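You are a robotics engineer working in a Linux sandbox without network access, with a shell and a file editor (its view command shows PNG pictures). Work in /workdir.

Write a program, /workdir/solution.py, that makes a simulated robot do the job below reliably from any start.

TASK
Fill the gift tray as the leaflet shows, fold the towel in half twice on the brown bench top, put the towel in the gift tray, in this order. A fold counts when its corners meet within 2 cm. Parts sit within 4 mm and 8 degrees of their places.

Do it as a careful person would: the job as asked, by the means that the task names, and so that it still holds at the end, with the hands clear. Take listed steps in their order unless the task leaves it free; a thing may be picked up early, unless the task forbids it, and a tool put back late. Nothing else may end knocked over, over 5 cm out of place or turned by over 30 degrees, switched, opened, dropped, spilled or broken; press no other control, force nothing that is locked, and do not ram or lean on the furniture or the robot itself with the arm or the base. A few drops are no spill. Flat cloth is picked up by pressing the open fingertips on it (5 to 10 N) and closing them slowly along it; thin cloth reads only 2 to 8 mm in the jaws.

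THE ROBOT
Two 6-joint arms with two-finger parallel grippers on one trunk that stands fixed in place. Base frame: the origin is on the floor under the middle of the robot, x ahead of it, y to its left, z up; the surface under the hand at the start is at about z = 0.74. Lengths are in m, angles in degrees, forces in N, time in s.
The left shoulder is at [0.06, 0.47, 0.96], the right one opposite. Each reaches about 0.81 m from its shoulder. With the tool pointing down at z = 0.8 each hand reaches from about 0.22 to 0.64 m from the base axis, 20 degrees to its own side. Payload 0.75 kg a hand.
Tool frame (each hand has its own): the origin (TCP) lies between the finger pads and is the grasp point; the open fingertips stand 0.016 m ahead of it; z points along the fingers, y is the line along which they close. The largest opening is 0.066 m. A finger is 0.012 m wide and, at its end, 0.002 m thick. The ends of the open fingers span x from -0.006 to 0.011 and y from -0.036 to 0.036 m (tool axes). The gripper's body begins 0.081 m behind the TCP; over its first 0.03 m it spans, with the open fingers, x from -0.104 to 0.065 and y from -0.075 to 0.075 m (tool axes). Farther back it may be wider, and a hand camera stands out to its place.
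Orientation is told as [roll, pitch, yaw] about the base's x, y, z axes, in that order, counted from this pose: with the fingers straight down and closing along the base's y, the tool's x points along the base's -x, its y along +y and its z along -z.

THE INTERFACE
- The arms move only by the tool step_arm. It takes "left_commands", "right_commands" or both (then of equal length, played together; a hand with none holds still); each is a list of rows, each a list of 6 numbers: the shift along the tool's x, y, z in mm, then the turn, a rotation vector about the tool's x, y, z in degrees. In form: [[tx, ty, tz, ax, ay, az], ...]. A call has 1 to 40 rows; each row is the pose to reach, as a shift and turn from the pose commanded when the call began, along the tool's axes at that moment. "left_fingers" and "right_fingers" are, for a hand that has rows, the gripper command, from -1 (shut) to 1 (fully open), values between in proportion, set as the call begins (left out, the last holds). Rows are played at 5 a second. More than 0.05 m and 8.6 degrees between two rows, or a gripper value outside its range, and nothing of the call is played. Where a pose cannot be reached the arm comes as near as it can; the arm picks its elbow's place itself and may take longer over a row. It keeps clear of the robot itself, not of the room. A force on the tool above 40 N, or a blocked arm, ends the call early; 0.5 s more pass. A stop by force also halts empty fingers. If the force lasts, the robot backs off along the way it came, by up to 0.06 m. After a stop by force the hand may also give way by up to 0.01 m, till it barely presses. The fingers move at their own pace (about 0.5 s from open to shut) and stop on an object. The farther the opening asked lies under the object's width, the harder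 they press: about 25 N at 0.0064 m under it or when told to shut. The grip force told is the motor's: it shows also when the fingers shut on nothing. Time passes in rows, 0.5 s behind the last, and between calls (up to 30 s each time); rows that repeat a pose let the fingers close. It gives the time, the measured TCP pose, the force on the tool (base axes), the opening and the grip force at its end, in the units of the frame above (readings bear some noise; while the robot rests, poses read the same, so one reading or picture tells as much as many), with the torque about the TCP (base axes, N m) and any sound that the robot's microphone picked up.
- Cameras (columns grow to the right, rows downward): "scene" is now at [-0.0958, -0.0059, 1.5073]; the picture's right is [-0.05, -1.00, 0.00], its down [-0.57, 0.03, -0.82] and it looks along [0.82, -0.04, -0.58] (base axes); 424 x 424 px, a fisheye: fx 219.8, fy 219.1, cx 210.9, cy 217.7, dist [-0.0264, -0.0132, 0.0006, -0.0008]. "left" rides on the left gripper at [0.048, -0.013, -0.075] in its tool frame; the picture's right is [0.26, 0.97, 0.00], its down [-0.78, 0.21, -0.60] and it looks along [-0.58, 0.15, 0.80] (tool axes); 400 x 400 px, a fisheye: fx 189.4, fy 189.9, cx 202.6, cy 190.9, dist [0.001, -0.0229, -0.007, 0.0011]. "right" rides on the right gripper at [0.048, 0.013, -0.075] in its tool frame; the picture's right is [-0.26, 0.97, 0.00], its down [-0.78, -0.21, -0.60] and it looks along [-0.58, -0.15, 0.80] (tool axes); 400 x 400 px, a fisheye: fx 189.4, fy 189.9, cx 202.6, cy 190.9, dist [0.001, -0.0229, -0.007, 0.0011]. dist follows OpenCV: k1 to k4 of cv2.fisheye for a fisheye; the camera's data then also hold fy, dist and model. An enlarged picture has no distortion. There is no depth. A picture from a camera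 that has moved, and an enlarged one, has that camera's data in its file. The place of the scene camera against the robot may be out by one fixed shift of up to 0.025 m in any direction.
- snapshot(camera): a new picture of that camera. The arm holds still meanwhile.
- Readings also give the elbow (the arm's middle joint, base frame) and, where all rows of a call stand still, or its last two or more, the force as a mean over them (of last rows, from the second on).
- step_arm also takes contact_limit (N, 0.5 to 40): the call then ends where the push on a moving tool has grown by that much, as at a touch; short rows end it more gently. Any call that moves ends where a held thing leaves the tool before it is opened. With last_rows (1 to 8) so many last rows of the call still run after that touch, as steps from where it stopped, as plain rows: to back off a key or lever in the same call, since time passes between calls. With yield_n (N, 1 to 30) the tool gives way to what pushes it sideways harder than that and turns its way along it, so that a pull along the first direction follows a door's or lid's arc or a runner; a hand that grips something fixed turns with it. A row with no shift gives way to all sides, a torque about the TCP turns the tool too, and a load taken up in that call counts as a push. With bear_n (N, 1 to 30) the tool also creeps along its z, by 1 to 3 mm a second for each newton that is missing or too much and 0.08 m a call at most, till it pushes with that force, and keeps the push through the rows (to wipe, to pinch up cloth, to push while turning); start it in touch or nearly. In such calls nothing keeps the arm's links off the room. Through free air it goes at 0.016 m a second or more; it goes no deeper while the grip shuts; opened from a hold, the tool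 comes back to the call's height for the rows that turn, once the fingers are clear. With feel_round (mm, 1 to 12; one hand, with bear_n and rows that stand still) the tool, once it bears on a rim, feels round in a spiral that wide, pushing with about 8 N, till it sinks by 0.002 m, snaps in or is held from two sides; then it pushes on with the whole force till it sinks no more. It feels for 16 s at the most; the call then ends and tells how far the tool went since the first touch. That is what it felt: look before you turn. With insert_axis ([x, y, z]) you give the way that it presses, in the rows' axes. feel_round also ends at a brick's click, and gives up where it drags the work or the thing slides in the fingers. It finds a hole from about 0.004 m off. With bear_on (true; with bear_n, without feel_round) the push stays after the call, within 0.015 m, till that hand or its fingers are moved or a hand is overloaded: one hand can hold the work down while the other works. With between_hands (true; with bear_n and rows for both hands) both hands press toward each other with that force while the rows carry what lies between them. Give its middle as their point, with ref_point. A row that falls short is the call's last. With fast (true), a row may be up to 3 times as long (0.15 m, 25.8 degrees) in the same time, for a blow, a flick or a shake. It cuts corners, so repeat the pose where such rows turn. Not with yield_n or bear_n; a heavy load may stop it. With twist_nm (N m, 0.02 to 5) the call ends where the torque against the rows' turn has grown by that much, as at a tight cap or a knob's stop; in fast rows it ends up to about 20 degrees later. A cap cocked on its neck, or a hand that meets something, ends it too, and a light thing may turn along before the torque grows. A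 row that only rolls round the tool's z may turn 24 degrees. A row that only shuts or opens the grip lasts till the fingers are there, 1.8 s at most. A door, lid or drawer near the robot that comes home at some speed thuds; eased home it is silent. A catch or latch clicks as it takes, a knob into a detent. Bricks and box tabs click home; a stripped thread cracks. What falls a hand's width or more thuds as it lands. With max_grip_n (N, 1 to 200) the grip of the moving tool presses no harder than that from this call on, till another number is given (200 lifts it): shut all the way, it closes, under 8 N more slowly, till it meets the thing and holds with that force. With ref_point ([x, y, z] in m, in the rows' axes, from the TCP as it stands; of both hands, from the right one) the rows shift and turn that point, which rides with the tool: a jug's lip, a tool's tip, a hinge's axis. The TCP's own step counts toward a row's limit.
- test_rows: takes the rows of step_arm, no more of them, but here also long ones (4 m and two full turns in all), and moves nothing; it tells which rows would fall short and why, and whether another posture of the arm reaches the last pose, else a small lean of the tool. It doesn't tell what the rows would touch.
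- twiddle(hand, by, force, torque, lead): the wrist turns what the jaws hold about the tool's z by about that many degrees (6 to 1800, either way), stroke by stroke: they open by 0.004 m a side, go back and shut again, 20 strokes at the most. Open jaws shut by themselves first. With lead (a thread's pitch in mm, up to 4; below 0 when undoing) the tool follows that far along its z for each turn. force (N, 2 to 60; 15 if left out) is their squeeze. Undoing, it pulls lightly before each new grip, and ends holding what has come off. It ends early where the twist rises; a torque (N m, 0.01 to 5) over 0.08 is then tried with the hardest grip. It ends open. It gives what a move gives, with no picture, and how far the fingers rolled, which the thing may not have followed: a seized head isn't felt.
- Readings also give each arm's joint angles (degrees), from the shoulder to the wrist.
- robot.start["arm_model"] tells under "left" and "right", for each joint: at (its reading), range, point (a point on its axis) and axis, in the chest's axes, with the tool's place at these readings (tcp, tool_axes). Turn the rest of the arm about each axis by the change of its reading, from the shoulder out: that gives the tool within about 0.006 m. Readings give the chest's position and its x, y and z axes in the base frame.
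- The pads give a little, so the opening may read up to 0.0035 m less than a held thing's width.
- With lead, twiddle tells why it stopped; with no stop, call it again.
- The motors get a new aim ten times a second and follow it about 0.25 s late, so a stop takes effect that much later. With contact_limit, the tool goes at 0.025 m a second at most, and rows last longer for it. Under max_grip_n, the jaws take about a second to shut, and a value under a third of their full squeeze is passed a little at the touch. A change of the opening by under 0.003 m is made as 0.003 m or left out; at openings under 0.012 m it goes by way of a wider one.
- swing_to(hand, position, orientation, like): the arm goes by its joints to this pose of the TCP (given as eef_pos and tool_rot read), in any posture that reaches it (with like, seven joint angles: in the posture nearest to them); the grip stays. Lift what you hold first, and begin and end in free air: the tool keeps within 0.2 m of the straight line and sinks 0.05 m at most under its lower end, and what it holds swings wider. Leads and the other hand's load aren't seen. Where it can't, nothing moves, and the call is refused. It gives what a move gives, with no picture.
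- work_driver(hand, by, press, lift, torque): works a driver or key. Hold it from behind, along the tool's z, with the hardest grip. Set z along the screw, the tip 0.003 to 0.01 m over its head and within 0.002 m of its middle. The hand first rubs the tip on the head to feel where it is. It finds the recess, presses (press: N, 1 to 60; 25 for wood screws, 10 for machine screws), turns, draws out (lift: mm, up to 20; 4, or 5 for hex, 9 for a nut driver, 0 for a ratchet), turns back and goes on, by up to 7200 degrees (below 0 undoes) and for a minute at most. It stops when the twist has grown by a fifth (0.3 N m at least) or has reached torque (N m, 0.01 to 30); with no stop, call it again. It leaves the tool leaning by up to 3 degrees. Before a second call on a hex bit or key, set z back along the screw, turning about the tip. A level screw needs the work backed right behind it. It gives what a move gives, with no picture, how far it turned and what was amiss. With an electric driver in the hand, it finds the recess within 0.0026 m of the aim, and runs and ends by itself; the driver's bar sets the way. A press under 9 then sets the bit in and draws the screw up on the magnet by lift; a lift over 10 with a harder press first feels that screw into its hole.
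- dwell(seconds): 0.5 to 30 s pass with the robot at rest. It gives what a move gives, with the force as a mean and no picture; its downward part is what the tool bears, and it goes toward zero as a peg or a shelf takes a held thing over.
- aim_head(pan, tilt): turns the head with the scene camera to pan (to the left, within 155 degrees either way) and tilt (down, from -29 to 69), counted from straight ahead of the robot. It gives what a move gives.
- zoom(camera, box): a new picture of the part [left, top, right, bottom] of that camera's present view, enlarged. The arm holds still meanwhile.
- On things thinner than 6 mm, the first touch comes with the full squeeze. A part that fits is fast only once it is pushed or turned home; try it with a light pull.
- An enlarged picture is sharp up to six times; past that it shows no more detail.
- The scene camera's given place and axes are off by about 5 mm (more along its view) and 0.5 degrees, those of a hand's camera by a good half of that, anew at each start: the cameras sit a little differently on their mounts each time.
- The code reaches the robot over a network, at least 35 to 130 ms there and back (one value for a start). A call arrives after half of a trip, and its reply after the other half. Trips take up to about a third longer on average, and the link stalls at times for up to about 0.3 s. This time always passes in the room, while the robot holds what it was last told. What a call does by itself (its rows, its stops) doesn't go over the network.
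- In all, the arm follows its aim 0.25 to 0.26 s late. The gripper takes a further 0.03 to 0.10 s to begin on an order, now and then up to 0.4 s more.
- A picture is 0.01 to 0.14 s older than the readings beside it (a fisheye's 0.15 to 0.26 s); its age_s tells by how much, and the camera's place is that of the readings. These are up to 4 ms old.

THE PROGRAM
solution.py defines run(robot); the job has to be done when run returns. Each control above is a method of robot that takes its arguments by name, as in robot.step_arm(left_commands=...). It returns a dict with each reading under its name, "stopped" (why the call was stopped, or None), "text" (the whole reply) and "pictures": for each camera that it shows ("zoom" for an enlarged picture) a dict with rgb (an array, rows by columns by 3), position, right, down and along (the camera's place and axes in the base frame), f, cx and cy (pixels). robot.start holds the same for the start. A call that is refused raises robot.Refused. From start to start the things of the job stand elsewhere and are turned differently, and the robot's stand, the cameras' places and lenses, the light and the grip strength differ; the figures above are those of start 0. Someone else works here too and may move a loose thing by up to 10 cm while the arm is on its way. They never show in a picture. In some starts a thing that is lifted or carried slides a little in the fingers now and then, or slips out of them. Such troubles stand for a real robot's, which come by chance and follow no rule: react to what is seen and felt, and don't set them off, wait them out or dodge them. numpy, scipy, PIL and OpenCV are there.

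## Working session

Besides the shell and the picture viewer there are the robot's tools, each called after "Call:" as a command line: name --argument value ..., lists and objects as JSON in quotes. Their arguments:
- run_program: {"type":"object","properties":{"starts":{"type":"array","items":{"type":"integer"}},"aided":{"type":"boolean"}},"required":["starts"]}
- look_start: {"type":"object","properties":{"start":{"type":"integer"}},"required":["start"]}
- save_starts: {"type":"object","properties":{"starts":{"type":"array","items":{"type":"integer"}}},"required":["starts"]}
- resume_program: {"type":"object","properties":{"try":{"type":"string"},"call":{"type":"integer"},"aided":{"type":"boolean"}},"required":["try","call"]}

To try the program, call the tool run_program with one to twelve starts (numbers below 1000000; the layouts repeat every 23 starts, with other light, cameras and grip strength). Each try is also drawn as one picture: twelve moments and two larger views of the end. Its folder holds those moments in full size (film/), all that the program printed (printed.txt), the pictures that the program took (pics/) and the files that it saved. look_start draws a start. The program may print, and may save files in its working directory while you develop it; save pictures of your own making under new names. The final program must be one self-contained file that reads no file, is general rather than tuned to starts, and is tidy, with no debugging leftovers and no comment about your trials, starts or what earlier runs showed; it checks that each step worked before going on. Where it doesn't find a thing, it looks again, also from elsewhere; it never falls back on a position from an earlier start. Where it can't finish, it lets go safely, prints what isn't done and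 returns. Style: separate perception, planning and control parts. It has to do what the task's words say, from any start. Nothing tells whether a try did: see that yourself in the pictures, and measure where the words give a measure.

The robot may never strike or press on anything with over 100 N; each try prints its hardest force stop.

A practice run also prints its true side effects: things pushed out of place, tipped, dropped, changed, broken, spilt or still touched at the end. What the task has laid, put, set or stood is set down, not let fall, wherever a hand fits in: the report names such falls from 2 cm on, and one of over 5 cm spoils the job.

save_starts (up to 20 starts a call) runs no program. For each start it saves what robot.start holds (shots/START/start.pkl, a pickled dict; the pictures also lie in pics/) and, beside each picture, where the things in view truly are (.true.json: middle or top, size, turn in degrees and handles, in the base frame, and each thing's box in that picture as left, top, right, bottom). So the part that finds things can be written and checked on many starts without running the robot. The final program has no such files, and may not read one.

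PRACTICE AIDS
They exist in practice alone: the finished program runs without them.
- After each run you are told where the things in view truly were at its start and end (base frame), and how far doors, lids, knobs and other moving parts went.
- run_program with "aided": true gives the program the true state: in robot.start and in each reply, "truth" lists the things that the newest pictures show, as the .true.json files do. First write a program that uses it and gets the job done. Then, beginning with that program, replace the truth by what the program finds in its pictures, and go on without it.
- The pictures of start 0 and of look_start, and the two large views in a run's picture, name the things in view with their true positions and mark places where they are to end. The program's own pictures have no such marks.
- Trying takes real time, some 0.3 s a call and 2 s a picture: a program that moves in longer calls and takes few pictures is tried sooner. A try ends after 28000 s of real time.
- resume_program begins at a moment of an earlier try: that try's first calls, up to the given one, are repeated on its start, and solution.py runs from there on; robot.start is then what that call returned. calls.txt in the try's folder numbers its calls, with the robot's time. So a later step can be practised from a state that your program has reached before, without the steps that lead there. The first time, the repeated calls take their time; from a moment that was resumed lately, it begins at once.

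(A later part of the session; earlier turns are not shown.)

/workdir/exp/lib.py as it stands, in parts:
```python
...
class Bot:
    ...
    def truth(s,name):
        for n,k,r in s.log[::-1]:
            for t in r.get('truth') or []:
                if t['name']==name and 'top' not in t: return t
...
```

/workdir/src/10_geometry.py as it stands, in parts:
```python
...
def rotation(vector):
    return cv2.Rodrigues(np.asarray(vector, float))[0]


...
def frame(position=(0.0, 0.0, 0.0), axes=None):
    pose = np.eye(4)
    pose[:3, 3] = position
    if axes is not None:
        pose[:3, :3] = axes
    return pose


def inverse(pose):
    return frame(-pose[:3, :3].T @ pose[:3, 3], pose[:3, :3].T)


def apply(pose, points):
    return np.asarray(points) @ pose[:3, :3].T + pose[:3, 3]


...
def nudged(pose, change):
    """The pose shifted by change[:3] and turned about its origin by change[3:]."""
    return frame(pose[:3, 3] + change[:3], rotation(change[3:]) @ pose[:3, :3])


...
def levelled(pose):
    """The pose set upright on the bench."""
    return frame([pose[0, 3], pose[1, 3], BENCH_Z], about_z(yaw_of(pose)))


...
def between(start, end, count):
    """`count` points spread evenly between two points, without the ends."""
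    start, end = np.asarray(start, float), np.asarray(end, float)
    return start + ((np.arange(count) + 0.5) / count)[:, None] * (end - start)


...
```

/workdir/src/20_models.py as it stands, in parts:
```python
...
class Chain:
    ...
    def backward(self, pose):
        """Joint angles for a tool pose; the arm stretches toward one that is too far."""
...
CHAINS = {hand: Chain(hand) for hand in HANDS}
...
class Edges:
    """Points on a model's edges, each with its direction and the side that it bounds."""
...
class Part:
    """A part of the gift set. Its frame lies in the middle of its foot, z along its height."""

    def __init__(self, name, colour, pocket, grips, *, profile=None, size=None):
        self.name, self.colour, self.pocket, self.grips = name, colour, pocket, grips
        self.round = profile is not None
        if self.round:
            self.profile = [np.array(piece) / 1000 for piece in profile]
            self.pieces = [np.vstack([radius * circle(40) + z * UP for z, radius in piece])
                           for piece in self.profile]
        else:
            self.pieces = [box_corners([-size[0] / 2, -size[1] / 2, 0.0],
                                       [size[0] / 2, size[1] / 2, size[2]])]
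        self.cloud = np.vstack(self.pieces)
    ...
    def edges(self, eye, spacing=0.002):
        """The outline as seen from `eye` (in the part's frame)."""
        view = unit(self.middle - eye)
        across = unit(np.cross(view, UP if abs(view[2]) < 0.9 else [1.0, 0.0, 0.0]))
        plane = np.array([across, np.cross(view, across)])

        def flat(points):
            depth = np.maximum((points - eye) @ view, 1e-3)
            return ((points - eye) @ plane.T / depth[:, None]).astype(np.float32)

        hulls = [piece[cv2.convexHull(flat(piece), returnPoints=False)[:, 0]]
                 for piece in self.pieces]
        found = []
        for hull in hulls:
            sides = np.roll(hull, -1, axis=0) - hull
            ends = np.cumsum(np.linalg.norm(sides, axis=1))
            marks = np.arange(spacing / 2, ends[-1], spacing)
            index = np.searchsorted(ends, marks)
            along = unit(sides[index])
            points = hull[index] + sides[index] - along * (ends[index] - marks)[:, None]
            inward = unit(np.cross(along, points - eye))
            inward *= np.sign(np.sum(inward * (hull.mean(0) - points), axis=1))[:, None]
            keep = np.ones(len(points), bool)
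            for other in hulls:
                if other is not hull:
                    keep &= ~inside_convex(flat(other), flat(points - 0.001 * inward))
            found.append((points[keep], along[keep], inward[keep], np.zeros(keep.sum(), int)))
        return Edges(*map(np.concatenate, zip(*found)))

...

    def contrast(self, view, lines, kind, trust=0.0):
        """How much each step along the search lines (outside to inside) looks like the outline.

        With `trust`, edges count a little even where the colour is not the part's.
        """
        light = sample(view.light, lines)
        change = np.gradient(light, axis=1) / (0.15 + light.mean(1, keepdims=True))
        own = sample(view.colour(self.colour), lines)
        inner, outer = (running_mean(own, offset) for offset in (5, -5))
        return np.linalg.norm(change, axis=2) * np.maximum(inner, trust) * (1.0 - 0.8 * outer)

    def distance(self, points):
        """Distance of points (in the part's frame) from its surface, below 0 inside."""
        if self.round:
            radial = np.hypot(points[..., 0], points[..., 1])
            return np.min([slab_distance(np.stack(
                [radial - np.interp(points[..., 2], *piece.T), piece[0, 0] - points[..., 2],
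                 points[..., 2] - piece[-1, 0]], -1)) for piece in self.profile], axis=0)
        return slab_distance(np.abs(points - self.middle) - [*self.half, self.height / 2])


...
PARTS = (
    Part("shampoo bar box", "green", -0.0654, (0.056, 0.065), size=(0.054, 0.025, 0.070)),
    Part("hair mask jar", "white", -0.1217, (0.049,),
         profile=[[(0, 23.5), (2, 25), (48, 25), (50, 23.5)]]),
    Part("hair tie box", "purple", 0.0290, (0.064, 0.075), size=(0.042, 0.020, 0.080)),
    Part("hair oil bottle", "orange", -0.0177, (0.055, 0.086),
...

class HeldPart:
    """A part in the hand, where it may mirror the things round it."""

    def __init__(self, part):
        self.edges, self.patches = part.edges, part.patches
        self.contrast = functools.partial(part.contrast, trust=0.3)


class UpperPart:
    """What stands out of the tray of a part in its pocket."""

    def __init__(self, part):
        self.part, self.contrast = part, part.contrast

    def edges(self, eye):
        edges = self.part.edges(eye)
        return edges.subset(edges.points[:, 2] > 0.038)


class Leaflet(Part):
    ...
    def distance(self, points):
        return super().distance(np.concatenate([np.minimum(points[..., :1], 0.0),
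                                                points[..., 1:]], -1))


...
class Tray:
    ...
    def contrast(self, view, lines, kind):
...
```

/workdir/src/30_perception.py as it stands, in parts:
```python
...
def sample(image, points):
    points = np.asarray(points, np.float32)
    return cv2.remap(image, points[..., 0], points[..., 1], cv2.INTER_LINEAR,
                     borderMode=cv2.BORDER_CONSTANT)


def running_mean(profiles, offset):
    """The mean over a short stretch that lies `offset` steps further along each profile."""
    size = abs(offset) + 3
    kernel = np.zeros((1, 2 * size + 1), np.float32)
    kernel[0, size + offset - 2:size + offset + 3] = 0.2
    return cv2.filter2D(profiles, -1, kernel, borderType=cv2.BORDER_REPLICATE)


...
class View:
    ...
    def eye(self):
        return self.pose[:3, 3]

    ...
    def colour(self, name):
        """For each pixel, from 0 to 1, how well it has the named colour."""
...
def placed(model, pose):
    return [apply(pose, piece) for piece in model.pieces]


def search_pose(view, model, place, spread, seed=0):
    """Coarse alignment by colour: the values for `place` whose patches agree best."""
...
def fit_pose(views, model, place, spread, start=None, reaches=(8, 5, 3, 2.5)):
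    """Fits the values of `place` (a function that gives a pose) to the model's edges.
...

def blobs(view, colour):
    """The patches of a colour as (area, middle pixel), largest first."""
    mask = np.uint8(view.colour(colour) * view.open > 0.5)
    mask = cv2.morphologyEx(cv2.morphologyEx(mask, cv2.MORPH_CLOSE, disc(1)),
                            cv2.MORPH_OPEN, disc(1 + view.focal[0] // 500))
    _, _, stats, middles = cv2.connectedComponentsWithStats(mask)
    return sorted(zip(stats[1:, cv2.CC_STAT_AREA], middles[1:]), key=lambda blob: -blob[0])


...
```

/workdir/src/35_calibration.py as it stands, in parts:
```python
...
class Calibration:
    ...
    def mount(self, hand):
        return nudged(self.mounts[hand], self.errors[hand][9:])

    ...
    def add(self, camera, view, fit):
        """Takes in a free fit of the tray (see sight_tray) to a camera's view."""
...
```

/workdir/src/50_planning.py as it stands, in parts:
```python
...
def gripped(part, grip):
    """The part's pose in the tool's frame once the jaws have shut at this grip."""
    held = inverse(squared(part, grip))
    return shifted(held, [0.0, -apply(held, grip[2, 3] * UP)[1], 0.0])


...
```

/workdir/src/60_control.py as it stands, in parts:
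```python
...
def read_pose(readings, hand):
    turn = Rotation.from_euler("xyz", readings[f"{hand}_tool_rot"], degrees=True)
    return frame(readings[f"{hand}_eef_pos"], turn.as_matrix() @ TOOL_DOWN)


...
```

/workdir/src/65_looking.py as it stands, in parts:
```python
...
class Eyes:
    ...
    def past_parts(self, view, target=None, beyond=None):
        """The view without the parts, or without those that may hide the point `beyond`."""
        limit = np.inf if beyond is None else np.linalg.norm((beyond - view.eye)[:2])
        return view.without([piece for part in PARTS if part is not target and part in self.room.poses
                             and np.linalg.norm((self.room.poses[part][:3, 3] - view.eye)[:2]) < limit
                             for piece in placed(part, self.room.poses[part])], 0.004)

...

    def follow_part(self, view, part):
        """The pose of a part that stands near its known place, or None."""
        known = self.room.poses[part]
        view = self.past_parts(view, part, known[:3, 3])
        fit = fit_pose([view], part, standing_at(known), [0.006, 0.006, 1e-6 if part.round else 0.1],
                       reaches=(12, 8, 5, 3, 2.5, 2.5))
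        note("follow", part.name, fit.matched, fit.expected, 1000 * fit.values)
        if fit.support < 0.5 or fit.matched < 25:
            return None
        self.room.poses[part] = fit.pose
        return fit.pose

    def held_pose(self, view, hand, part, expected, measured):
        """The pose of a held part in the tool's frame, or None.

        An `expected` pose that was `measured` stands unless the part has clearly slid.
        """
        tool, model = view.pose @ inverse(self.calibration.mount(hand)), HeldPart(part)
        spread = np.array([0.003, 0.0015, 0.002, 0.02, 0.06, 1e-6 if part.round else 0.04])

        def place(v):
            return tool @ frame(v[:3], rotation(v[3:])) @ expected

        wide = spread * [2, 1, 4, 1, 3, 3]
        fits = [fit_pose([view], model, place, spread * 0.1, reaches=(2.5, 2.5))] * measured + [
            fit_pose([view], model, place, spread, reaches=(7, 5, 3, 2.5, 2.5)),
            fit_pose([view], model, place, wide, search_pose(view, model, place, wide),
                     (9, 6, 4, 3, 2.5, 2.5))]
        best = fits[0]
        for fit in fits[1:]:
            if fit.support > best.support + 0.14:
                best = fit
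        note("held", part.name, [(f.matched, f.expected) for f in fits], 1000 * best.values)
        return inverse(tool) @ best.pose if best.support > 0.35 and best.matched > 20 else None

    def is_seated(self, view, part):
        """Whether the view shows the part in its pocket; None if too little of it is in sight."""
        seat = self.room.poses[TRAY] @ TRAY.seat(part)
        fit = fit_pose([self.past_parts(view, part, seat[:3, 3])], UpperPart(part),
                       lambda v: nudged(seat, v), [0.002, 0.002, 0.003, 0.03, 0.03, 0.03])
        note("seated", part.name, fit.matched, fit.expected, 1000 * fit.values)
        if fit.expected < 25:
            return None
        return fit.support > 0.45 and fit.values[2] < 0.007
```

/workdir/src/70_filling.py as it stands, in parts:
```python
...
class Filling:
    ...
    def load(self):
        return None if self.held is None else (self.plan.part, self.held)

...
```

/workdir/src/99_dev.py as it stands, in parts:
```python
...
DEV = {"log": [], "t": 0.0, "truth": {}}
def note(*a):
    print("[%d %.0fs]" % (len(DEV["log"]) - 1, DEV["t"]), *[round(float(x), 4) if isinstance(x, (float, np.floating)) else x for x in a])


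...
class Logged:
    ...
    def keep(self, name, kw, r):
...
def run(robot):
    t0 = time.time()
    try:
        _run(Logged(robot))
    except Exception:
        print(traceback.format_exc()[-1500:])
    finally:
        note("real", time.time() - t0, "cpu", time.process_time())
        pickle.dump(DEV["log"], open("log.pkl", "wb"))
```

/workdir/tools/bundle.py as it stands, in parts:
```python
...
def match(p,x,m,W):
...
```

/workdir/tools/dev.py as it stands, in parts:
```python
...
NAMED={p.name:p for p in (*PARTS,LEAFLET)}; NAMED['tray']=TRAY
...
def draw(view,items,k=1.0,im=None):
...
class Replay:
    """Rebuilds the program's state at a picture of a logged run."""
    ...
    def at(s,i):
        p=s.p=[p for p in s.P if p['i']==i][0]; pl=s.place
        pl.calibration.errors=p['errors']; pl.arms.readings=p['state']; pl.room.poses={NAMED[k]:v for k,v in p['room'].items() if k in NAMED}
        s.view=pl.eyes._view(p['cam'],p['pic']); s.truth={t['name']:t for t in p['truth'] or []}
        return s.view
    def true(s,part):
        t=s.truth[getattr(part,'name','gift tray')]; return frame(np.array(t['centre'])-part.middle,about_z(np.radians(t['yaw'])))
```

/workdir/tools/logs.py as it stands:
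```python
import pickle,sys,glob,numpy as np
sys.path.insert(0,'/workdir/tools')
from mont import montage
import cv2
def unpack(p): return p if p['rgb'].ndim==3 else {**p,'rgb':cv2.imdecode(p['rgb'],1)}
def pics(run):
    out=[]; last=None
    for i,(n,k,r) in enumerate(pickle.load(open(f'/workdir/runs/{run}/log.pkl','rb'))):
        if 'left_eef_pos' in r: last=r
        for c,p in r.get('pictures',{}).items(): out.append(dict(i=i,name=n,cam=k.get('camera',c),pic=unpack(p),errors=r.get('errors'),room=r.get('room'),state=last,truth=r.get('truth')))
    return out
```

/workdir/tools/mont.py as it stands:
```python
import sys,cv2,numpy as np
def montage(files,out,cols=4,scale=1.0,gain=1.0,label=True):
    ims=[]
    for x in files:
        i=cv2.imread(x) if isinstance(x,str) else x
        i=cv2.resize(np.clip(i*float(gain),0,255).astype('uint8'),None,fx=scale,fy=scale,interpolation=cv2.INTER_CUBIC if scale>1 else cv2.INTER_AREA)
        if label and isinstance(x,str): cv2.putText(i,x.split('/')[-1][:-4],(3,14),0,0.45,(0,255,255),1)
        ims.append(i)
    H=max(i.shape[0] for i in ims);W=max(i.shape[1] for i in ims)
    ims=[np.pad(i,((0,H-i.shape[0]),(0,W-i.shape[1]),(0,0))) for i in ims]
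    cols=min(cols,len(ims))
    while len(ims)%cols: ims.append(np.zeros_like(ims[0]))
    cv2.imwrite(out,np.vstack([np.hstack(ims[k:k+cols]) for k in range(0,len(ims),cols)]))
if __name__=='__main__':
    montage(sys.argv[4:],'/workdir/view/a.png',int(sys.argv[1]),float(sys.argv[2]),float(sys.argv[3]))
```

```bash
cd /workdir && python3 - <<'EOF'
s=open('src/99_dev.py').read()
s=s.replace('''if isinstance(x, (float, np.floating)) else x for x in a])''','''if isinstance(x, (float, np.floating)) else x for x in a], file=DEV.setdefault("file", None) or DEV.__setitem__("file", open("notes.txt", "w")) or DEV["file"], flush=True)


def print(*a, _print=print, **k):
    _print(*a, **k)
    if "file" not in k:
        note(*a)''')
s=s.replace("print(traceback.format_exc()[-1500:])","print(traceback.format_exc()[-420:])")
open('src/99_dev.py','w').write(s)
EOF
sed -n '/PLAN/,$p' runs/009_start2/printed.txt | head -52 | cut -c1-130; echo; sed -n '/PLAN/,$p' runs/009_start3/printed.txt | head -48 | cut -c1-130
```

```text
[32 80s] PLAN shampoo bar box right True 0.1943 0.0
[34 92s] follow shampoo bar box 78 149 [ 1.9  1.  32.6]
[34 92s]    truth-est shampoo bar box [-1.2  1.8  0. ] 1.4 tilt 0
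[35 95s]   sink 0.033 [-1.4 -1.  -2.7 -6.2  6.2 -1.1]
[36 96s]   sink 0.012 [ 2.2  0.5  0.2 -1.7 -5.1  3.6]
[37 98s]   sink 0.0 [-0.7 -0.1 -1.2  1.3 -2.4  4.3]
[38 100s] width 0.0241 0.025
[40 102s] held shampoo bar box [(72, 83), (72, 83)] [ -0.4   0.1  -0.5   2.   -0.8 -10.7]
[40 102s]    truth-est shampoo bar box [-0.5  1.9 -0.6] -0.2 tilt 1
[42 106s] held shampoo bar box [(72, 84), (80, 84), (96, 105)] [-0.1  0.   0.1 -0.2 -1.6  0.3]
[42 106s]    truth-est shampoo bar box [1.1 2.8 1.6] 0.6 tilt 1
[42 106s] tray 292 306 [-0.1 -0.5 -0.3  2.2 -1.2  2.4]
[43 108s]   sink 0.0522 [ 0.7  1.1  5.   8.7 -6.   5. ]
[44 110s]   sink 0.0402 [-0.1 -0.  -0.6  0.  -4.5 -4.2]
[45 110s] held shampoo bar box [(81, 85), (80, 85), (94, 106)] [ 0.   0.   0.1 -0.3 -0.5  0.2]
[45 110s]    truth-est shampoo bar box [1.  3.1 1.9] 0.7 tilt 0
[45 110s] tray 242 257 [-0.6  0.2 -0.5  2.  -1.5  2.3]
[46 112s]   sink 0.0332 [-0.6 -0.7 -2.  -0.2 -1.9 -5.2]
[46 112s]    true in seat shampoo bar box [-1.1  0.9 32. ] 0.0 tilt 0
[47 114s] short -0.7319 [2.3, 0.4, 3.8]
[48 116s] down [-0.4  0.1 -1.5 -0.6 -4.4  3.3] [6.5, 1.1, 9.6]
[48 116s]    true in seat shampoo bar box [ 0.  -0.6  0. ] 1.0 tilt 0
[51 119s] seated shampoo bar box 66 72 [-0.  -0.1 -3.2 -4.2  0.3 -0.5]
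[51 119s]    true in seat shampoo bar box [ 0.  -0.6  0. ] 1.0 tilt 0
[52 119s] PLAN hair mask jar right True 0.4131 10.0
[54 125s] follow hair mask jar 127 127 [ 1.8  0.1 -0. ]
[54 125s]    truth-est hair mask jar [-2.1  2.3  0. ]  tilt 0
[55 128s]   sink 0.028 [-0.9 -0.2 -1.6  2.1 -1.7  5.6]
[56 129s]   sink 0.012 [-0.  -2.9 -2.7 -6.7 -0.4  1.3]
[57 131s]   sink 0.0 [ 0.6  0.6 -0.1  6.1 -2.8  0.9]
[58 133s] width 0.049 0.05
[60 134s] held hair mask jar [(91, 92), (91, 92)] [-0.4  0.  -1.5 -4.3  9.4  0. ]
[60 134s]    truth-est hair mask jar [-0.8  2.6 -1.3]  tilt 1
[62 140s] held hair mask jar [(66, 92), (93, 95), (93, 95)] [  1.4   0.2   2.1   4.  -20.4  -0. ]
[62 140s]    truth-est hair mask jar [1.  3.6 0.6]  tilt 2
[62 140s] tray 75 88 [ 1.3 -0.4 -0.5  0.9  0.2 -4.6]
[63 142s]   sink 0.0522 [-0.3  0.1  0.6  2.7 -0.4 -4.6]
[64 144s]   sink 0.0402 [-1.5 -0.1 -0.6  0.5  2.4  2.4]
[65 144s] held hair mask jar [(90, 95), (89, 95), (32, 104)] [-0.   0.  -0.   0.1  0.1 -0. ]
[65 144s]    truth-est hair mask jar [0.8 4.  0.1]  tilt 0
[65 144s] tray 64 86 [-0.6  0.2 -0.7  0.3  0.2 -0.7]
[66 146s]   sink 0.0332 [-1.6 -0.4 -1.7 -0.   5.5  2.5]
[67 147s]   sink 0.0302 [ 0.3 -0.9  0.3 -1.  -3.6 -4.7]
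[67 147s]    true in seat hair mask jar [ 0.  -2.3 30. ]  tilt 0
[68 149s] short -1.742 [-1.2, -0.3, 3.9]
[69 150s] down [ 0.5 -0.4  0.2 -1.1  1.9  4.5] [-5.5, -1.0, 9.2]
[69 150s]    true in seat hair mask jar [-1.1  0.2  0. ]  tilt 0
[72 154s] seated hair mask jar 59 61 [ 0.6 -0.8 -1.1  6.1  4.6 -1.2]
[72 154s]    true in seat hair mask jar [-2.1  0.3  0. ]  tilt 0
[73 154s] PLAN hair tie box right True 1.3388 30.0
[75 161s] follow hair tie box 67 142 [  1.4  -0.4 -42.5]
Setback: the hair tie box is not where it was.

[34 81s] PLAN conditioner bottle left False 1.5879 40.0
[37 95s] follow conditioner bottle 134 174 [-1.  -1.6  0. ]
[37 95s]    truth-est conditioner bottle [ 2.3 -0.6  0. ]  tilt 0
[38 96s]   sink 0.059 [-2.  -0.7 -1.3 -0.7  0.5 -2.3]
[39 98s]   sink 0.012 [  0.1  -1.3  11.6 -16.8 -13.2  -3.2]
[40 100s]   sink 0.0 [-0.4  0.6 -3.7  2.9  1.6 -2.4]
[41 102s] width 0.0384 0.04
[43 104s] held conditioner bottle [(108, 134), (70, 145)] [  0.7  -0.9  -2.6  -0.6 -16.7   0. ]
[43 104s]    truth-est conditioner bottle [ 3.7 -1.5 -1.4]  tilt 2
[45 111s] held conditioner bottle [(94, 135), (109, 135), (71, 148)] [-0.  -0.1  0.  -0.   0.9  0. ]
[45 111s]    truth-est conditioner bottle [ 0.5 -4.  -2.2]  tilt 2
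[46 113s]   sink 0.018 [-1.4 -0.4 -1.7  1.4 -1.5  3.4]
[47 114s]   sink 0.008 [ 2.7 -1.1 -1.  -4.6 -4.6  6.4]
[48 116s] down [  2.9  -1.5   1.6 -13.    1.9  16.2] [0.5, 2.7, 10.5]
[48 116s]    true in seat conditioner bottle [-55.2 221.1  -4. ]  tilt 1
[51 121s] follow conditioner bottle 102 171 [ 2.4 -4.8  0. ]
[51 121s]    truth-est conditioner bottle [ 0.6 -0.2  0. ]  tilt 0
[52 121s] PLAN shampoo bar box right True 1.0125 20.0
[56 141s] follow shampoo bar box 103 149 [ -1.5  -1.7 -16.3]
[56 141s]    truth-est shampoo bar box [ 2.1 -0.1  0. ] -0.4 tilt 0
[57 143s]   sink 0.0343 [-0.1 -0.1 -3.5 -3.9 -1.2 -0.7]
[58 145s]   sink 0.012 [-0.3  0.2 -1.2 -0.4 -1.5 -1.8]
[59 146s]   sink 0.0 [ 0.7  1.1  3.2  6.5 -5.2  1.8]
[60 148s] width 0.0239 0.025
[62 150s] held shampoo bar box [(34, 73), (67, 77)] [ -3.2  -1.1   5.2  10.4 128.9  10.6]
[62 150s]    truth-est shampoo bar box [ 3.7 -1.4 -0.8] -0.1 tilt 2
[64 158s] held shampoo bar box [(22, 76), (58, 109), (39, 41)] [ -1.7   1.6   4.8  -0.1 -56.2  -1.6]
[64 158s]    truth-est shampoo bar box [ 0.4 -0.4  0.7] 0.5 tilt 5
[64 158s] tray 234 246 [ 0.5 -0.1 -0.7 -0.9 -1.5 -0.7]
[65 160s]   sink 0.0522 [ 2.5  1.3  1.3  6.9 -7.9  5.2]
[66 162s]   sink 0.0402 [ 2.2  1.1  1.   4.7 -9.7 -2. ]
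[67 162s] held shampoo bar box [(31, 40), (69, 76), (70, 74)] [  0.1  -0.4   1.1  13.5 -68.  -16.6]
[67 162s]    truth-est shampoo bar box [-1.2 -0.2  2.6] -0.6 tilt 2
[67 162s] tray 260 266 [-0.7 -0.   0.6  0.3 -1.9  0.4]
[68 164s]   sink 0.0332 [ 1.3  1.9 -0.4 -0.6  0.7 -3.5]
[69 165s]   sink 0.0302 [ 2.3 -0.6  1.4 -0.3 -4.6 -0.3]
[70 166s]   sink 0.0282 [ 0.2  0.1 -2.1  4.3  0.7 -2.2]
[70 166s]    true in seat shampoo bar box [-1.9  2.  29. ] -1.0 tilt 4
[71 168s] short 4.5189 [4.0, 1.1, 14.1]
[72 170s] down [ 10.3   0.   11.1   8.5 -49.7 -15.1] [5.5, 0.8, 23.3]
Setback: the shampoo bar box does not go down.
[79 178s] found hair mask jar 124 124 [323.7 -59.2]
[79 178s] found hair tie box 132 142 [413.7 -56. ]
[79 178s] found hair oil bottle 104 135 [489.1 -67.4]
[79 178s] found hair mist bottle 124 134 [595.3 -48.3]
[79 178s] found conditioner bottle 161 165 [339.5  35.3]
[82 185s] held shampoo bar box [(3, 39), (21, 44), (28, 44)] [  4.9   1.8  -3.1  -2.1 126.7 -51.6]
[82 185s]    truth-est shampoo bar box [ 0.9 -2.2 -4.1] -3.3 tilt 18
```

```bash
cd /workdir && cat > /tmp/v.py <<'EOF'
exec(open('/workdir/tools/dev.py').read())
ims=[]
for run,idx,part in (('009_start2',(34,75),(0,2)),('009_start3',(56,62,64,67),(0,0,0,0)),('009_start5',(78,80,83),(0,0,0))):
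    R=Replay(run)
    for i,p in zip(idx,part):
        v=R.at(i); part=PARTS[p]
        im=draw(v,[(part,R.true(part))],2.2)
        ims.append(im[130:650,200:720])
montage(ims,'/workdir/view/a.png',3)
EOF
python3 /tmp/v.py
```

```text
(no output)
```

View /workdir/view/a.png

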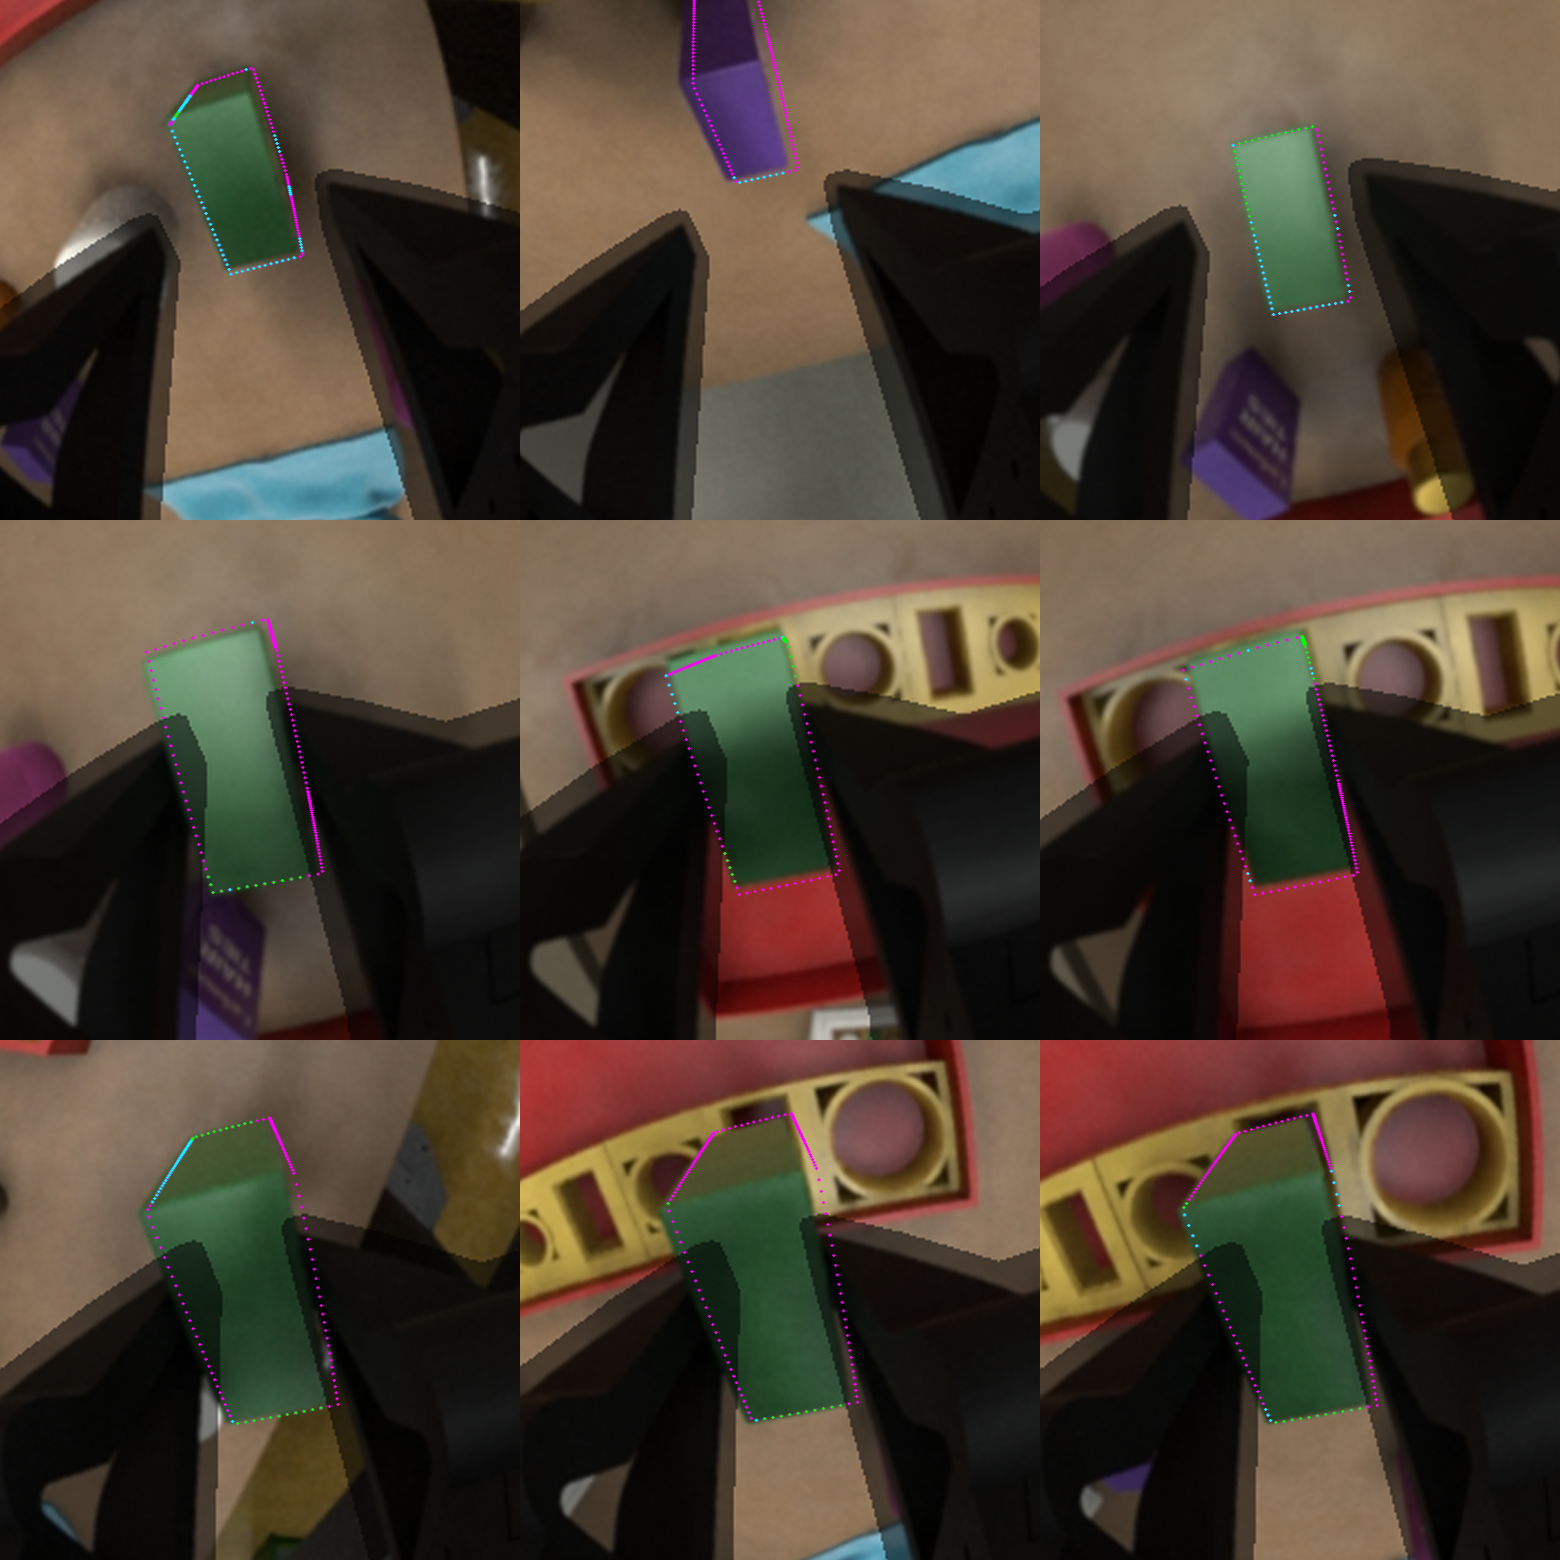

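```bash
cd /workdir && cat tools/lag.py; python3 tools/lag.py 009_start2 right 33 72 | cut -c1-170
```

```text
exec(open('/workdir/tools/dev.py').read())
run,h,a,b=sys.argv[1],sys.argv[2],int(sys.argv[3]),int(sys.argv[4])
L=pickle.load(open(f'/workdir/runs/{run}/log.pkl','rb')); C=CHAINS[h]
cmd=read_pose(L[0][2],h); qp=C.backward(cmd)
for i,(n,k,r) in enumerate(L):
    if n=='step_arm' and h+'_commands' in k:
        rows=[cmd@frame(np.array(x[:3])/1000,rotation(np.radians(x[3:]))) for x in k[h+'_commands']]; q0=C.backward(cmd); cmd=rows[-1]
    elif h+'_eef_pos' not in r: continue
    else: rows=[]
    q=C.backward(read_pose(r,h)); qc=C.backward(cmd)
    if a<=i<=b: print(i,n[:4],len(rows),'%.1f'%r['time_s'],'q',np.degrees(q).round(0),'dq',np.degrees(q-qp),'lag',np.degrees(qc-q+Arms.sag(h,q)),r[h+'_force'])
    qp=q
33 step 40 92.5 q [ 54.  31.  86.   4.  62. -27.] dq [ 90.02  49.04 -21.3   -0.16 -27.16   6.52] lag [ 0.01  1.5   0.78  0.1  -0.01  0.  ] [1.9, 2.7, 5.1]
35 step 6 94.6 q [ 54.  33.  86.   4.  61. -29.] dq [-0.32  2.11  0.08  0.28 -1.1  -1.75] lag [-0.07  1.21  0.44 -0.01 -0.39 -0.22] [-7.0, -10.7, 1.8]
36 step 6 96.4 q [ 54.  35.  87.   4.  58. -29.] dq [-0.09  2.    0.33 -0.45 -2.91 -0.13] lag [-0.01  1.31  1.23  0.05 -0.52 -0.14] [1.5, 2.2, 4.9]
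37 step 6 98.3 q [ 54.  36.  88.   4.  56. -29.] dq [ 0.15  1.04  1.09  0.26 -2.18 -0.03] lag [ 0.12  1.54  0.9   0.18 -0.09  0.26] [2.5, 2.4, 4.5]
38 step 5 100.1 q [ 54.  36.  88.   4.  56. -29.] dq [-0.03  0.03  0.    0.11  0.02 -0.1 ] lag [ 0.15  1.51  0.9   0.07 -0.11  0.36] [1.6, 3.8, 6.9]
39 step 5 101.8 q [ 54.  33.  86.   4.  62. -29.] dq [-0.07 -3.62 -1.57 -0.02  6.09  0.22] lag [ 0.19 -0.4   0.19  0.16  0.09  0.06] [2.1, 1.4, -7.5]
41 step 18 106.2 q [ 10.  27.  87.   5.  66. -78.] dq [-43.57  -5.2    0.38   0.55   4.03 -49.09] lag [-0.02 -0.57  0.85 -0.79 -0.12  0.38] [17.9, 3.0, -4.2]
43 step 6 108.3 q [ 10.  29.  88.   5.  63. -78.] dq [-0.    1.31  1.47 -0.   -3.24 -0.42] lag [ 0.15  1.03  1.09 -1.28 -0.54  0.97] [2.2, 0.3, 5.4]
44 step 6 110.2 q [ 11.  30.  89.   4.  60. -77.] dq [ 0.09  1.55  1.1  -0.53 -2.47  0.86] lag [ 0.09  1.14  0.77 -1.24 -0.08  0.7 ] [4.3, 0.2, 4.1]
46 step 4 111.8 q [ 11.  31.  90.   4.  59. -77.] dq [ 0.    0.72  0.58 -0.03 -1.18 -0.07] lag [ 0.14  1.13  0.66 -1.05  0.01  0.34] [-0.8, -0.9, 4.0]
47 step 6 113.7 q [ 11.  33.  90.   4.  57. -78.] dq [ 0.09  1.84  0.64  0.   -2.45 -0.27] lag [ 0.07  1.21  0.81 -0.92 -0.15  0.37] [2.3, 0.4, 3.8]
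48 step 6 115.5 q [ 11.  34.  91.   4.  54. -78.] dq [ 0.02  1.56  0.53 -0.06 -2.26 -0.08] lag [-0.26  1.45  0.78 -0.89 -0.19  0.49] [6.5, 1.1, 9.6]
49 step 4 117.2 q [ 11.  34.  91.   4.  54. -78.] dq [-0.02  0.04  0.23  0.01 -0.27  0.05] lag [-0.24  1.41  0.55 -0.91  0.08  0.44] [2.0, 0.4, 3.4]
50 step 6 119.0 q [ 11.  30.  88.   4.  62. -77.] dq [-0.08 -4.23 -2.99 -0.08  8.18  0.42] lag [-0.03 -0.47  0.65 -0.74 -0.56  0.31] [-1.3, 0.7, -6.8]
53 step 20 125.4 q [50. 38. 77.  2. 55.  8.] dq [ 39.68   7.55 -11.22  -1.74  -7.52  85.32] lag [-0.18  1.3   1.52  0.32 -0.72 -0.62] [1.2, 2.0, 4.3]
55 step 6 127.5 q [50. 39. 78.  3. 53.  7.] dq [-0.54  1.53  0.99  0.69 -2.13 -1.21] lag [-0.23  1.39  1.    0.25 -0.14 -0.33] [1.6, 2.5, 3.9]
56 step 6 129.3 q [50. 41. 78.  3. 51.  7.] dq [-0.16  1.63  0.55 -0.38 -1.74  0.32] lag [-0.12  1.38  0.94  0.22 -0.34 -0.21] [-0.7, -1.4, 5.3]
57 step 5 131.0 q [50. 42. 78.  3. 49.  7.] dq [ 0.06  1.17 -0.09  0.41 -1.73 -0.09] lag [ 0.1   1.42  0.54  0.19 -0.13 -0.05] [-3.2, -4.4, 4.1]
58 step 5 132.8 q [50. 42. 78.  3. 49.  7.] dq [ 0.04  0.06 -0.11  0.01  0.06 -0.07] lag [ 0.06  1.37  0.65  0.17 -0.19  0.01] [-8.6, -9.8, 3.8]
59 step 5 134.5 q [50. 39. 77.  3. 54.  7.] dq [ 0.14 -2.81 -1.22  0.06  5.03 -0.14] lag [-0.04 -0.67  0.4   0.34  0.06 -0.41] [0.8, 0.0, -8.5]
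61 step 22 139.9 q [  7.  32.  80.  10.  58. -24.] dq [-42.36  -7.47   2.86   6.64   3.37 -31.08] lag [ 0.13  0.88  1.08 -0.96 -0.29  0.59] [2.4, 0.8, 4.3]
63 step 6 141.9 q [  8.  35.  80.   9.  56. -23.] dq [ 0.36  2.84 -0.02 -0.92 -1.24  1.29] lag [ 0.13  1.01  0.12 -1.09 -0.26  0.4 ] [-15.2, -2.1, -0.5]
64 step 6 143.8 q [  8.  36.  81.   9.  55. -23.] dq [ 0.01  1.05  0.87  0.05 -1.71 -0.54] lag [ 0.12  1.14  0.62 -1.2  -0.24  0.42] [1.0, 0.4, 4.3]
66 step 4 145.5 q [  8.  36.  81.   9.  54. -23.] dq [ 0.01  0.73  0.39  0.01 -0.93 -0.03] lag [ 0.16  1.09  0.77 -1.3  -0.38  0.83] [2.4, 0.5, 3.2]
67 step 2 146.6 q [  8.  37.  81.   9.  53. -23.] dq [-0.01  0.12  0.06 -0.2  -0.72  0.45] lag [ 0.22  1.25 -0.01 -1.17 -0.11  0.57] [-4.9, -1.0, 2.5]
68 step 6 148.6 q [  8.  38.  82.   9.  51. -24.] dq [ 0.17  1.86  0.44  0.47 -2.09 -0.6 ] lag [ 0.07  1.05  0.85 -1.15 -0.17  0.59] [-1.2, -0.3, 3.9]
69 step 6 150.5 q [  8.  40.  82.   9.  50. -24.] dq [-0.17  1.36  0.08 -0.1  -1.29 -0.37] lag [-0.07  1.4   1.21 -1.32 -1.03  0.74] [-5.5, -1.0, 9.2]
70 step 4 152.1 q [  8.  40.  82.   9.  49. -24.] dq [-0.01  0.38  0.23  0.05 -0.63  0.09] lag [-0.07  1.02  0.98 -1.36 -0.4   0.66] [4.9, 0.2, 3.8]
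71 step 6 154.0 q [  8.  36.  81.   8.  54. -23.] dq [ 0.31 -3.78 -1.02 -0.84  5.41  1.25] lag [ 0.   -0.4  -0.36 -0.82  0.27  0.32] [2.0, -1.0, -8.6]
```

```bash
cd /workdir && cat > tools/ed.py <<'EOF'
def sub(path, old, new, count=1):
    path='/workdir/src/'+path
    s=open(path).read()
    assert s.count(old)>=1, (path, old)
    open(path,'w').write(s.replace(old,new,count))
def span(path, a, b, new):
    path='/workdir/src/'+path
    s=open(path).read(); i=s.index(a); j=s.index(b,i) if b else len(s)
    open(path,'w').write(s[:i]+new+s[j:])
EOF
python3 - <<'EOF'
exec(open('/workdir/tools/ed.py').read())
span('20_models.py','    def contrast(self, view, lines, kind, trust=0.0):','    def distance(self, points):','''    def contrast(self, view, lines, kind, trust=0.0):
        """How much each step along the search lines (outside to inside) looks like the edge.

        With `trust`, edges count a little even where the colour is not the part's.
        """
        light = sample(view.light, lines)
        change = np.gradient(light, axis=1) / (0.15 + light.mean(1, keepdims=True))
        own = sample(view.colour(self.colour), lines)
        inner, outer = (running_mean(own, offset) for offset in (5, -5))
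        outer *= kind[:, None] == self.OUTLINE
        return np.linalg.norm(change, axis=2) * np.maximum(inner, trust) * (1.0 - 0.8 * outer)

''')
sub('20_models.py','''z along its height."""

    def __init__(self, name, colour, pocket''','''z along its height."""

    OUTLINE, CREASE = range(2)

    def __init__(self, name, colour, pocket''')
sub('20_models.py','''            found.append((points[keep], along[keep], inward[keep], np.zeros(keep.sum(), int)))''',
'''            found.append((points[keep], along[keep], inward[keep],
                          np.full(keep.sum(), self.OUTLINE)))''')
span('20_models.py','class HeldPart:','class UpperPart:','''class NearPart:
    """A part seen from close by: it mirrors what is round it, and a box shows its creases."""

    def __init__(self, part):
        self.part, self.patches = part, part.patches
        self.contrast = functools.partial(part.contrast, trust=0.4)

    def edges(self, eye):
        part = self.part
        found = [dataclasses.astuple(part.edges(eye))]
        for axis, end in itertools.product((0, 1, 2), (-1, 1)) if not part.round else ():
            size, offset = np.r_[part.half, part.height / 2], eye - part.middle
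            first, second = np.roll(np.eye(3), -axis, axis=0)[1:]
            for side in (-1, 1):
                if min(end * offset @ first - size @ first, side * offset @ second - size @ second) > 0.008:
                    middle = part.middle + (end * first + side * second) * size
                    way = np.eye(3)[axis]
                    points = between(middle - way * size, middle + way * size, int(size[axis] / 0.0015))
                    found.append((points, *(np.broadcast_to(v, points.shape) for v in (way, -end * first)),
                                  np.full(len(points), part.CREASE)))
        return Edges(*map(np.concatenate, zip(*found)))


''')
span('65_looking.py','    def follow_part(','    def is_seated(','''    def follow_part(self, view, part):
        """The pose, as a hand's camera sees it, of a part that stands near its known place; or None."""
        known = self.room.poses[part]
        view = self.past_parts(view, part, known[:3, 3])
        spread = np.array([0.005, 0.005, 0.003, 0.008, 0.008, 1e-6 if part.round else 0.08])

        def place(v):
            return nudged(known, v)

        fit = max((fit_pose([view], NearPart(part), place, spread, start, (8, 5, 4, 3, 2.5, 2.5))
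                   for start in (None, search_pose(view, part, place, spread))),
                  key=lambda each: each.matched)
        note("follow", part.name, fit.matched, fit.expected, 1000 * fit.values)
        if fit.support < 0.5 or fit.matched < 25 or not shows_colour(view, part, fit.pose):
            return None
        self.room.poses[part] = levelled(fit.pose)
        return fit.pose

    def held_pose(self, view, hand, part, expected, measured):
        """The pose of a held part in the tool's frame, or None.

        An `expected` pose that was `measured` stands unless the part has clearly slid.
        """
        tool, model = view.pose @ inverse(self.calibration.mount(hand)), NearPart(part)
        spread = np.array([0.002, 0.0015, 0.002, 0.012, 0.015, 1e-6 if part.round else 0.04])

        def place(v):
            return tool @ frame(v[:3], rotation(v[3:])) @ expected

        wide = spread * [2.5, 1, 4, 1, 4, 1]
        fits = [fit_pose([view], model, place, spread * 0.3, reaches=(3, 2.5, 2.5))] * measured + [
            fit_pose([view], model, place, spread, reaches=(7, 5, 3, 2.5, 2.5)),
            fit_pose([view], model, place, wide, search_pose(view, model, place, wide),
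                     (9, 6, 4, 3, 2.5, 2.5))]
        best = fits[0]
        for fit in fits[1:]:
            if fit.support > best.support + 0.14 and fit.matched > best.matched + 8:
                best = fit
        note("held", part.name, [(f.matched, f.expected) for f in fits], 1000 * best.values)
        return inverse(tool) @ best.pose if best.support > 0.35 and best.matched > 20 else None

''')
sub('30_perception.py','def blobs(view, colour):','''def shows_colour(view, part, pose):
    """Whether the view has the part's colour where the part would be at this pose."""
    cover = view.cover(placed(part, pose)) & (view.open > 0)
    return cover.sum() > 20 and view.colour(part.colour)[cover].mean() > 0.3


def blobs(view, colour):''')
EOF
cat > tools/refit.py <<'EOF'
# replays follow/held fits of a run offline: refit.py run
exec(open('/workdir/tools/dev.py').read())
import re,os
def note(*a): print('    ',*a)
for run in sys.argv[1:]:
    R=Replay(run); E=R.place.eyes
    f=f'/workdir/runs/{run}/notes.txt'; f=f if os.path.exists(f) else f'/workdir/runs/{run}/printed.txt'
    held=None; done=set()
    for line in open(f):
        m=re.match(r'\[(\d+) \d+s\] (follow|held|PLAN) (.*?) (\d|\[|left|right)',line)
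        if not m: continue
        i,kind,part=int(m[1]),m[2],NAMED[m[3]]
        if kind=='PLAN': hand=m[4]; continue
        v=R.at(i); tool=R.place.arms.tool(hand)
        if kind=='follow':
            if (part,hand) in done and held is None: continue
            done.add((part,hand))
            pose=E.follow_part(v,part); held=None
            if pose is not None: print(i,'truth-est',1000*(apply(R.true(part),part.middle)-apply(pose,part.middle)))
        else:
            first=held is None
            if first:
                L=pickle.load(open(f'/workdir/runs/{run}/log.pkl','rb'))
                held=gripped(part,inverse(pose)@R.place.calibration.tool(hand,CHAINS[hand].backward(read_pose(L[i-2][2],hand))))
            held=E.held_pose(v,hand,part,held,not first); p=tool@held
            print(i,'truth-est',1000*(apply(R.true(part),part.middle)-apply(p,part.middle)),'tilt',round(np.degrees(np.arccos(p[2,2])),1),R.truth[part.name].get('tilt'))
EOF
python3 tools/refit.py 009_start2 009_start3 009_start5 2>&1 | cut -c1-150 | head -70
```

```text
     follow shampoo bar box 131 157 [ 2.23  0.97 -0.46 -3.77 -3.46 38.42]
          follow shampoo bar box 131 157 [ 2.23  0.97 -0.46 -3.77 -3.46 38.42]
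               follow shampoo bar box 131 157 [ 2.23  0.97 -0.46 -3.77 -3.46 38.42]
                    follow shampoo bar box 131 157 [ 2.23  0.97 -0.46 -3.77 -3.46 38.42]
                         follow shampoo bar box 131 157 [ 2.23  0.97 -0.46 -3.77 -3.46 38.42]
                              follow shampoo bar box 131 157 [ 2.23  0.97 -0.46 -3.77 -3.46 38.42]
                                   follow shampoo bar box 131 157 [ 2.23  0.97 -0.46 -3.77 -3.46 38.42]
                                        follow shampoo bar box 131 157 [ 2.23  0.97 -0.46 -3.77 -3.46 38.42]
                                             follow shampoo bar box 131 157 [ 2.23  0.97 -0.46 -3.77 -3.46 38.42]
                                                  follow shampoo bar box 131 157 [ 2.23  0.97 -0.46 -3.77 -3.46 38.42]
                                                       follow shampoo bar box 131 157 [ 2.23  0.97 -0.46 -3.77 -3.46 38.42]
                                                            follow shampoo bar box 131 157 [ 2.23  0.97 -0.46 -3.77 -3.46 38.42]
                                                                 follow shampoo bar box 131 157 [ 2.23  0.97 -0.46 -3.77 -3.46 38.42]
                                                                      follow shampoo bar box 131 157 [ 2.23  0.97 -0.46 -3.77 -3.46 38.42]
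                                                                           follow shampoo bar box 131 157 [ 2.23  0.97 -0.46 -3.77 -3.46 38.42]
                                                                                follow shampoo bar box 131 157 [ 2.23  0.97 -0.46 -3.77 -3.46 38.42]
                                                                                     follow shampoo bar box 131 157 [ 2.23  0.97 -0.46 -3.77 -3.46 38.
                                                                                          follow shampoo bar box 131 157 [ 2.23  0.97 -0.46 -3.77 -3.4
                                                                                               follow shampoo bar box 131 157 [ 2.23  0.97 -0.46 -3.77
                                                                                                    follow shampoo bar box 131 157 [ 2.23  0.97 -0.46 
                                                                                                         follow shampoo bar box 131 157 [ 2.23  0.97 -
                                                                                                              follow shampoo bar box 131 157 [ 2.23  0
                                                                                                                   follow shampoo bar box 131 157 [ 2.
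                                                                                                                        follow shampoo bar box 131 157
                                                                                                                             follow shampoo bar box 13
                                                                                                                                  follow shampoo bar b
                                                                                                                                       follow shampoo 
                                                                                                                                            follow sha
                                                                                                                                                 follo
                                                                                                                                                      
                                                                                                                                                      
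                                                                                                                                                      
                                                                                                                                                      
                                                                                                                                                      
                                                                                                                                                      
                                                                                                                                                      
                                                                                                                                                      
                                                                                                                                                      
                                                                                                                                                      
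                                                                                                                                                      
                                                                                                                                                      
                                                                                                                                                      
                                                                                                                                                      
                                                                                                                                                      
                                                                                                                                                      
                                                                                                                                                      
                                                                                                                                                      
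                                                                                                                                                      
                                                                                                                                                      
                                                                                                                                                      
                                                                                                                                                      
                                                                                                                                                      
                                                                                                                                                      
                                                                                                                                                      
                                                                                                                                                      
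                                                                                                                                                      
                                                                                                                                                      
                                                                                                                                                      
                                                                                                                                                      
                                                                                                                                                      
                                                                                                                                                      
                                                                                                                                                      
                                                                                                                                                      
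                                                                                                                                                      
                                                                                                                                                      
                                                                                                                                                      
                                                                                                                                                      
                                                                                                                                                      
                                                                                                                                                      
                                                                                                                                                      
```

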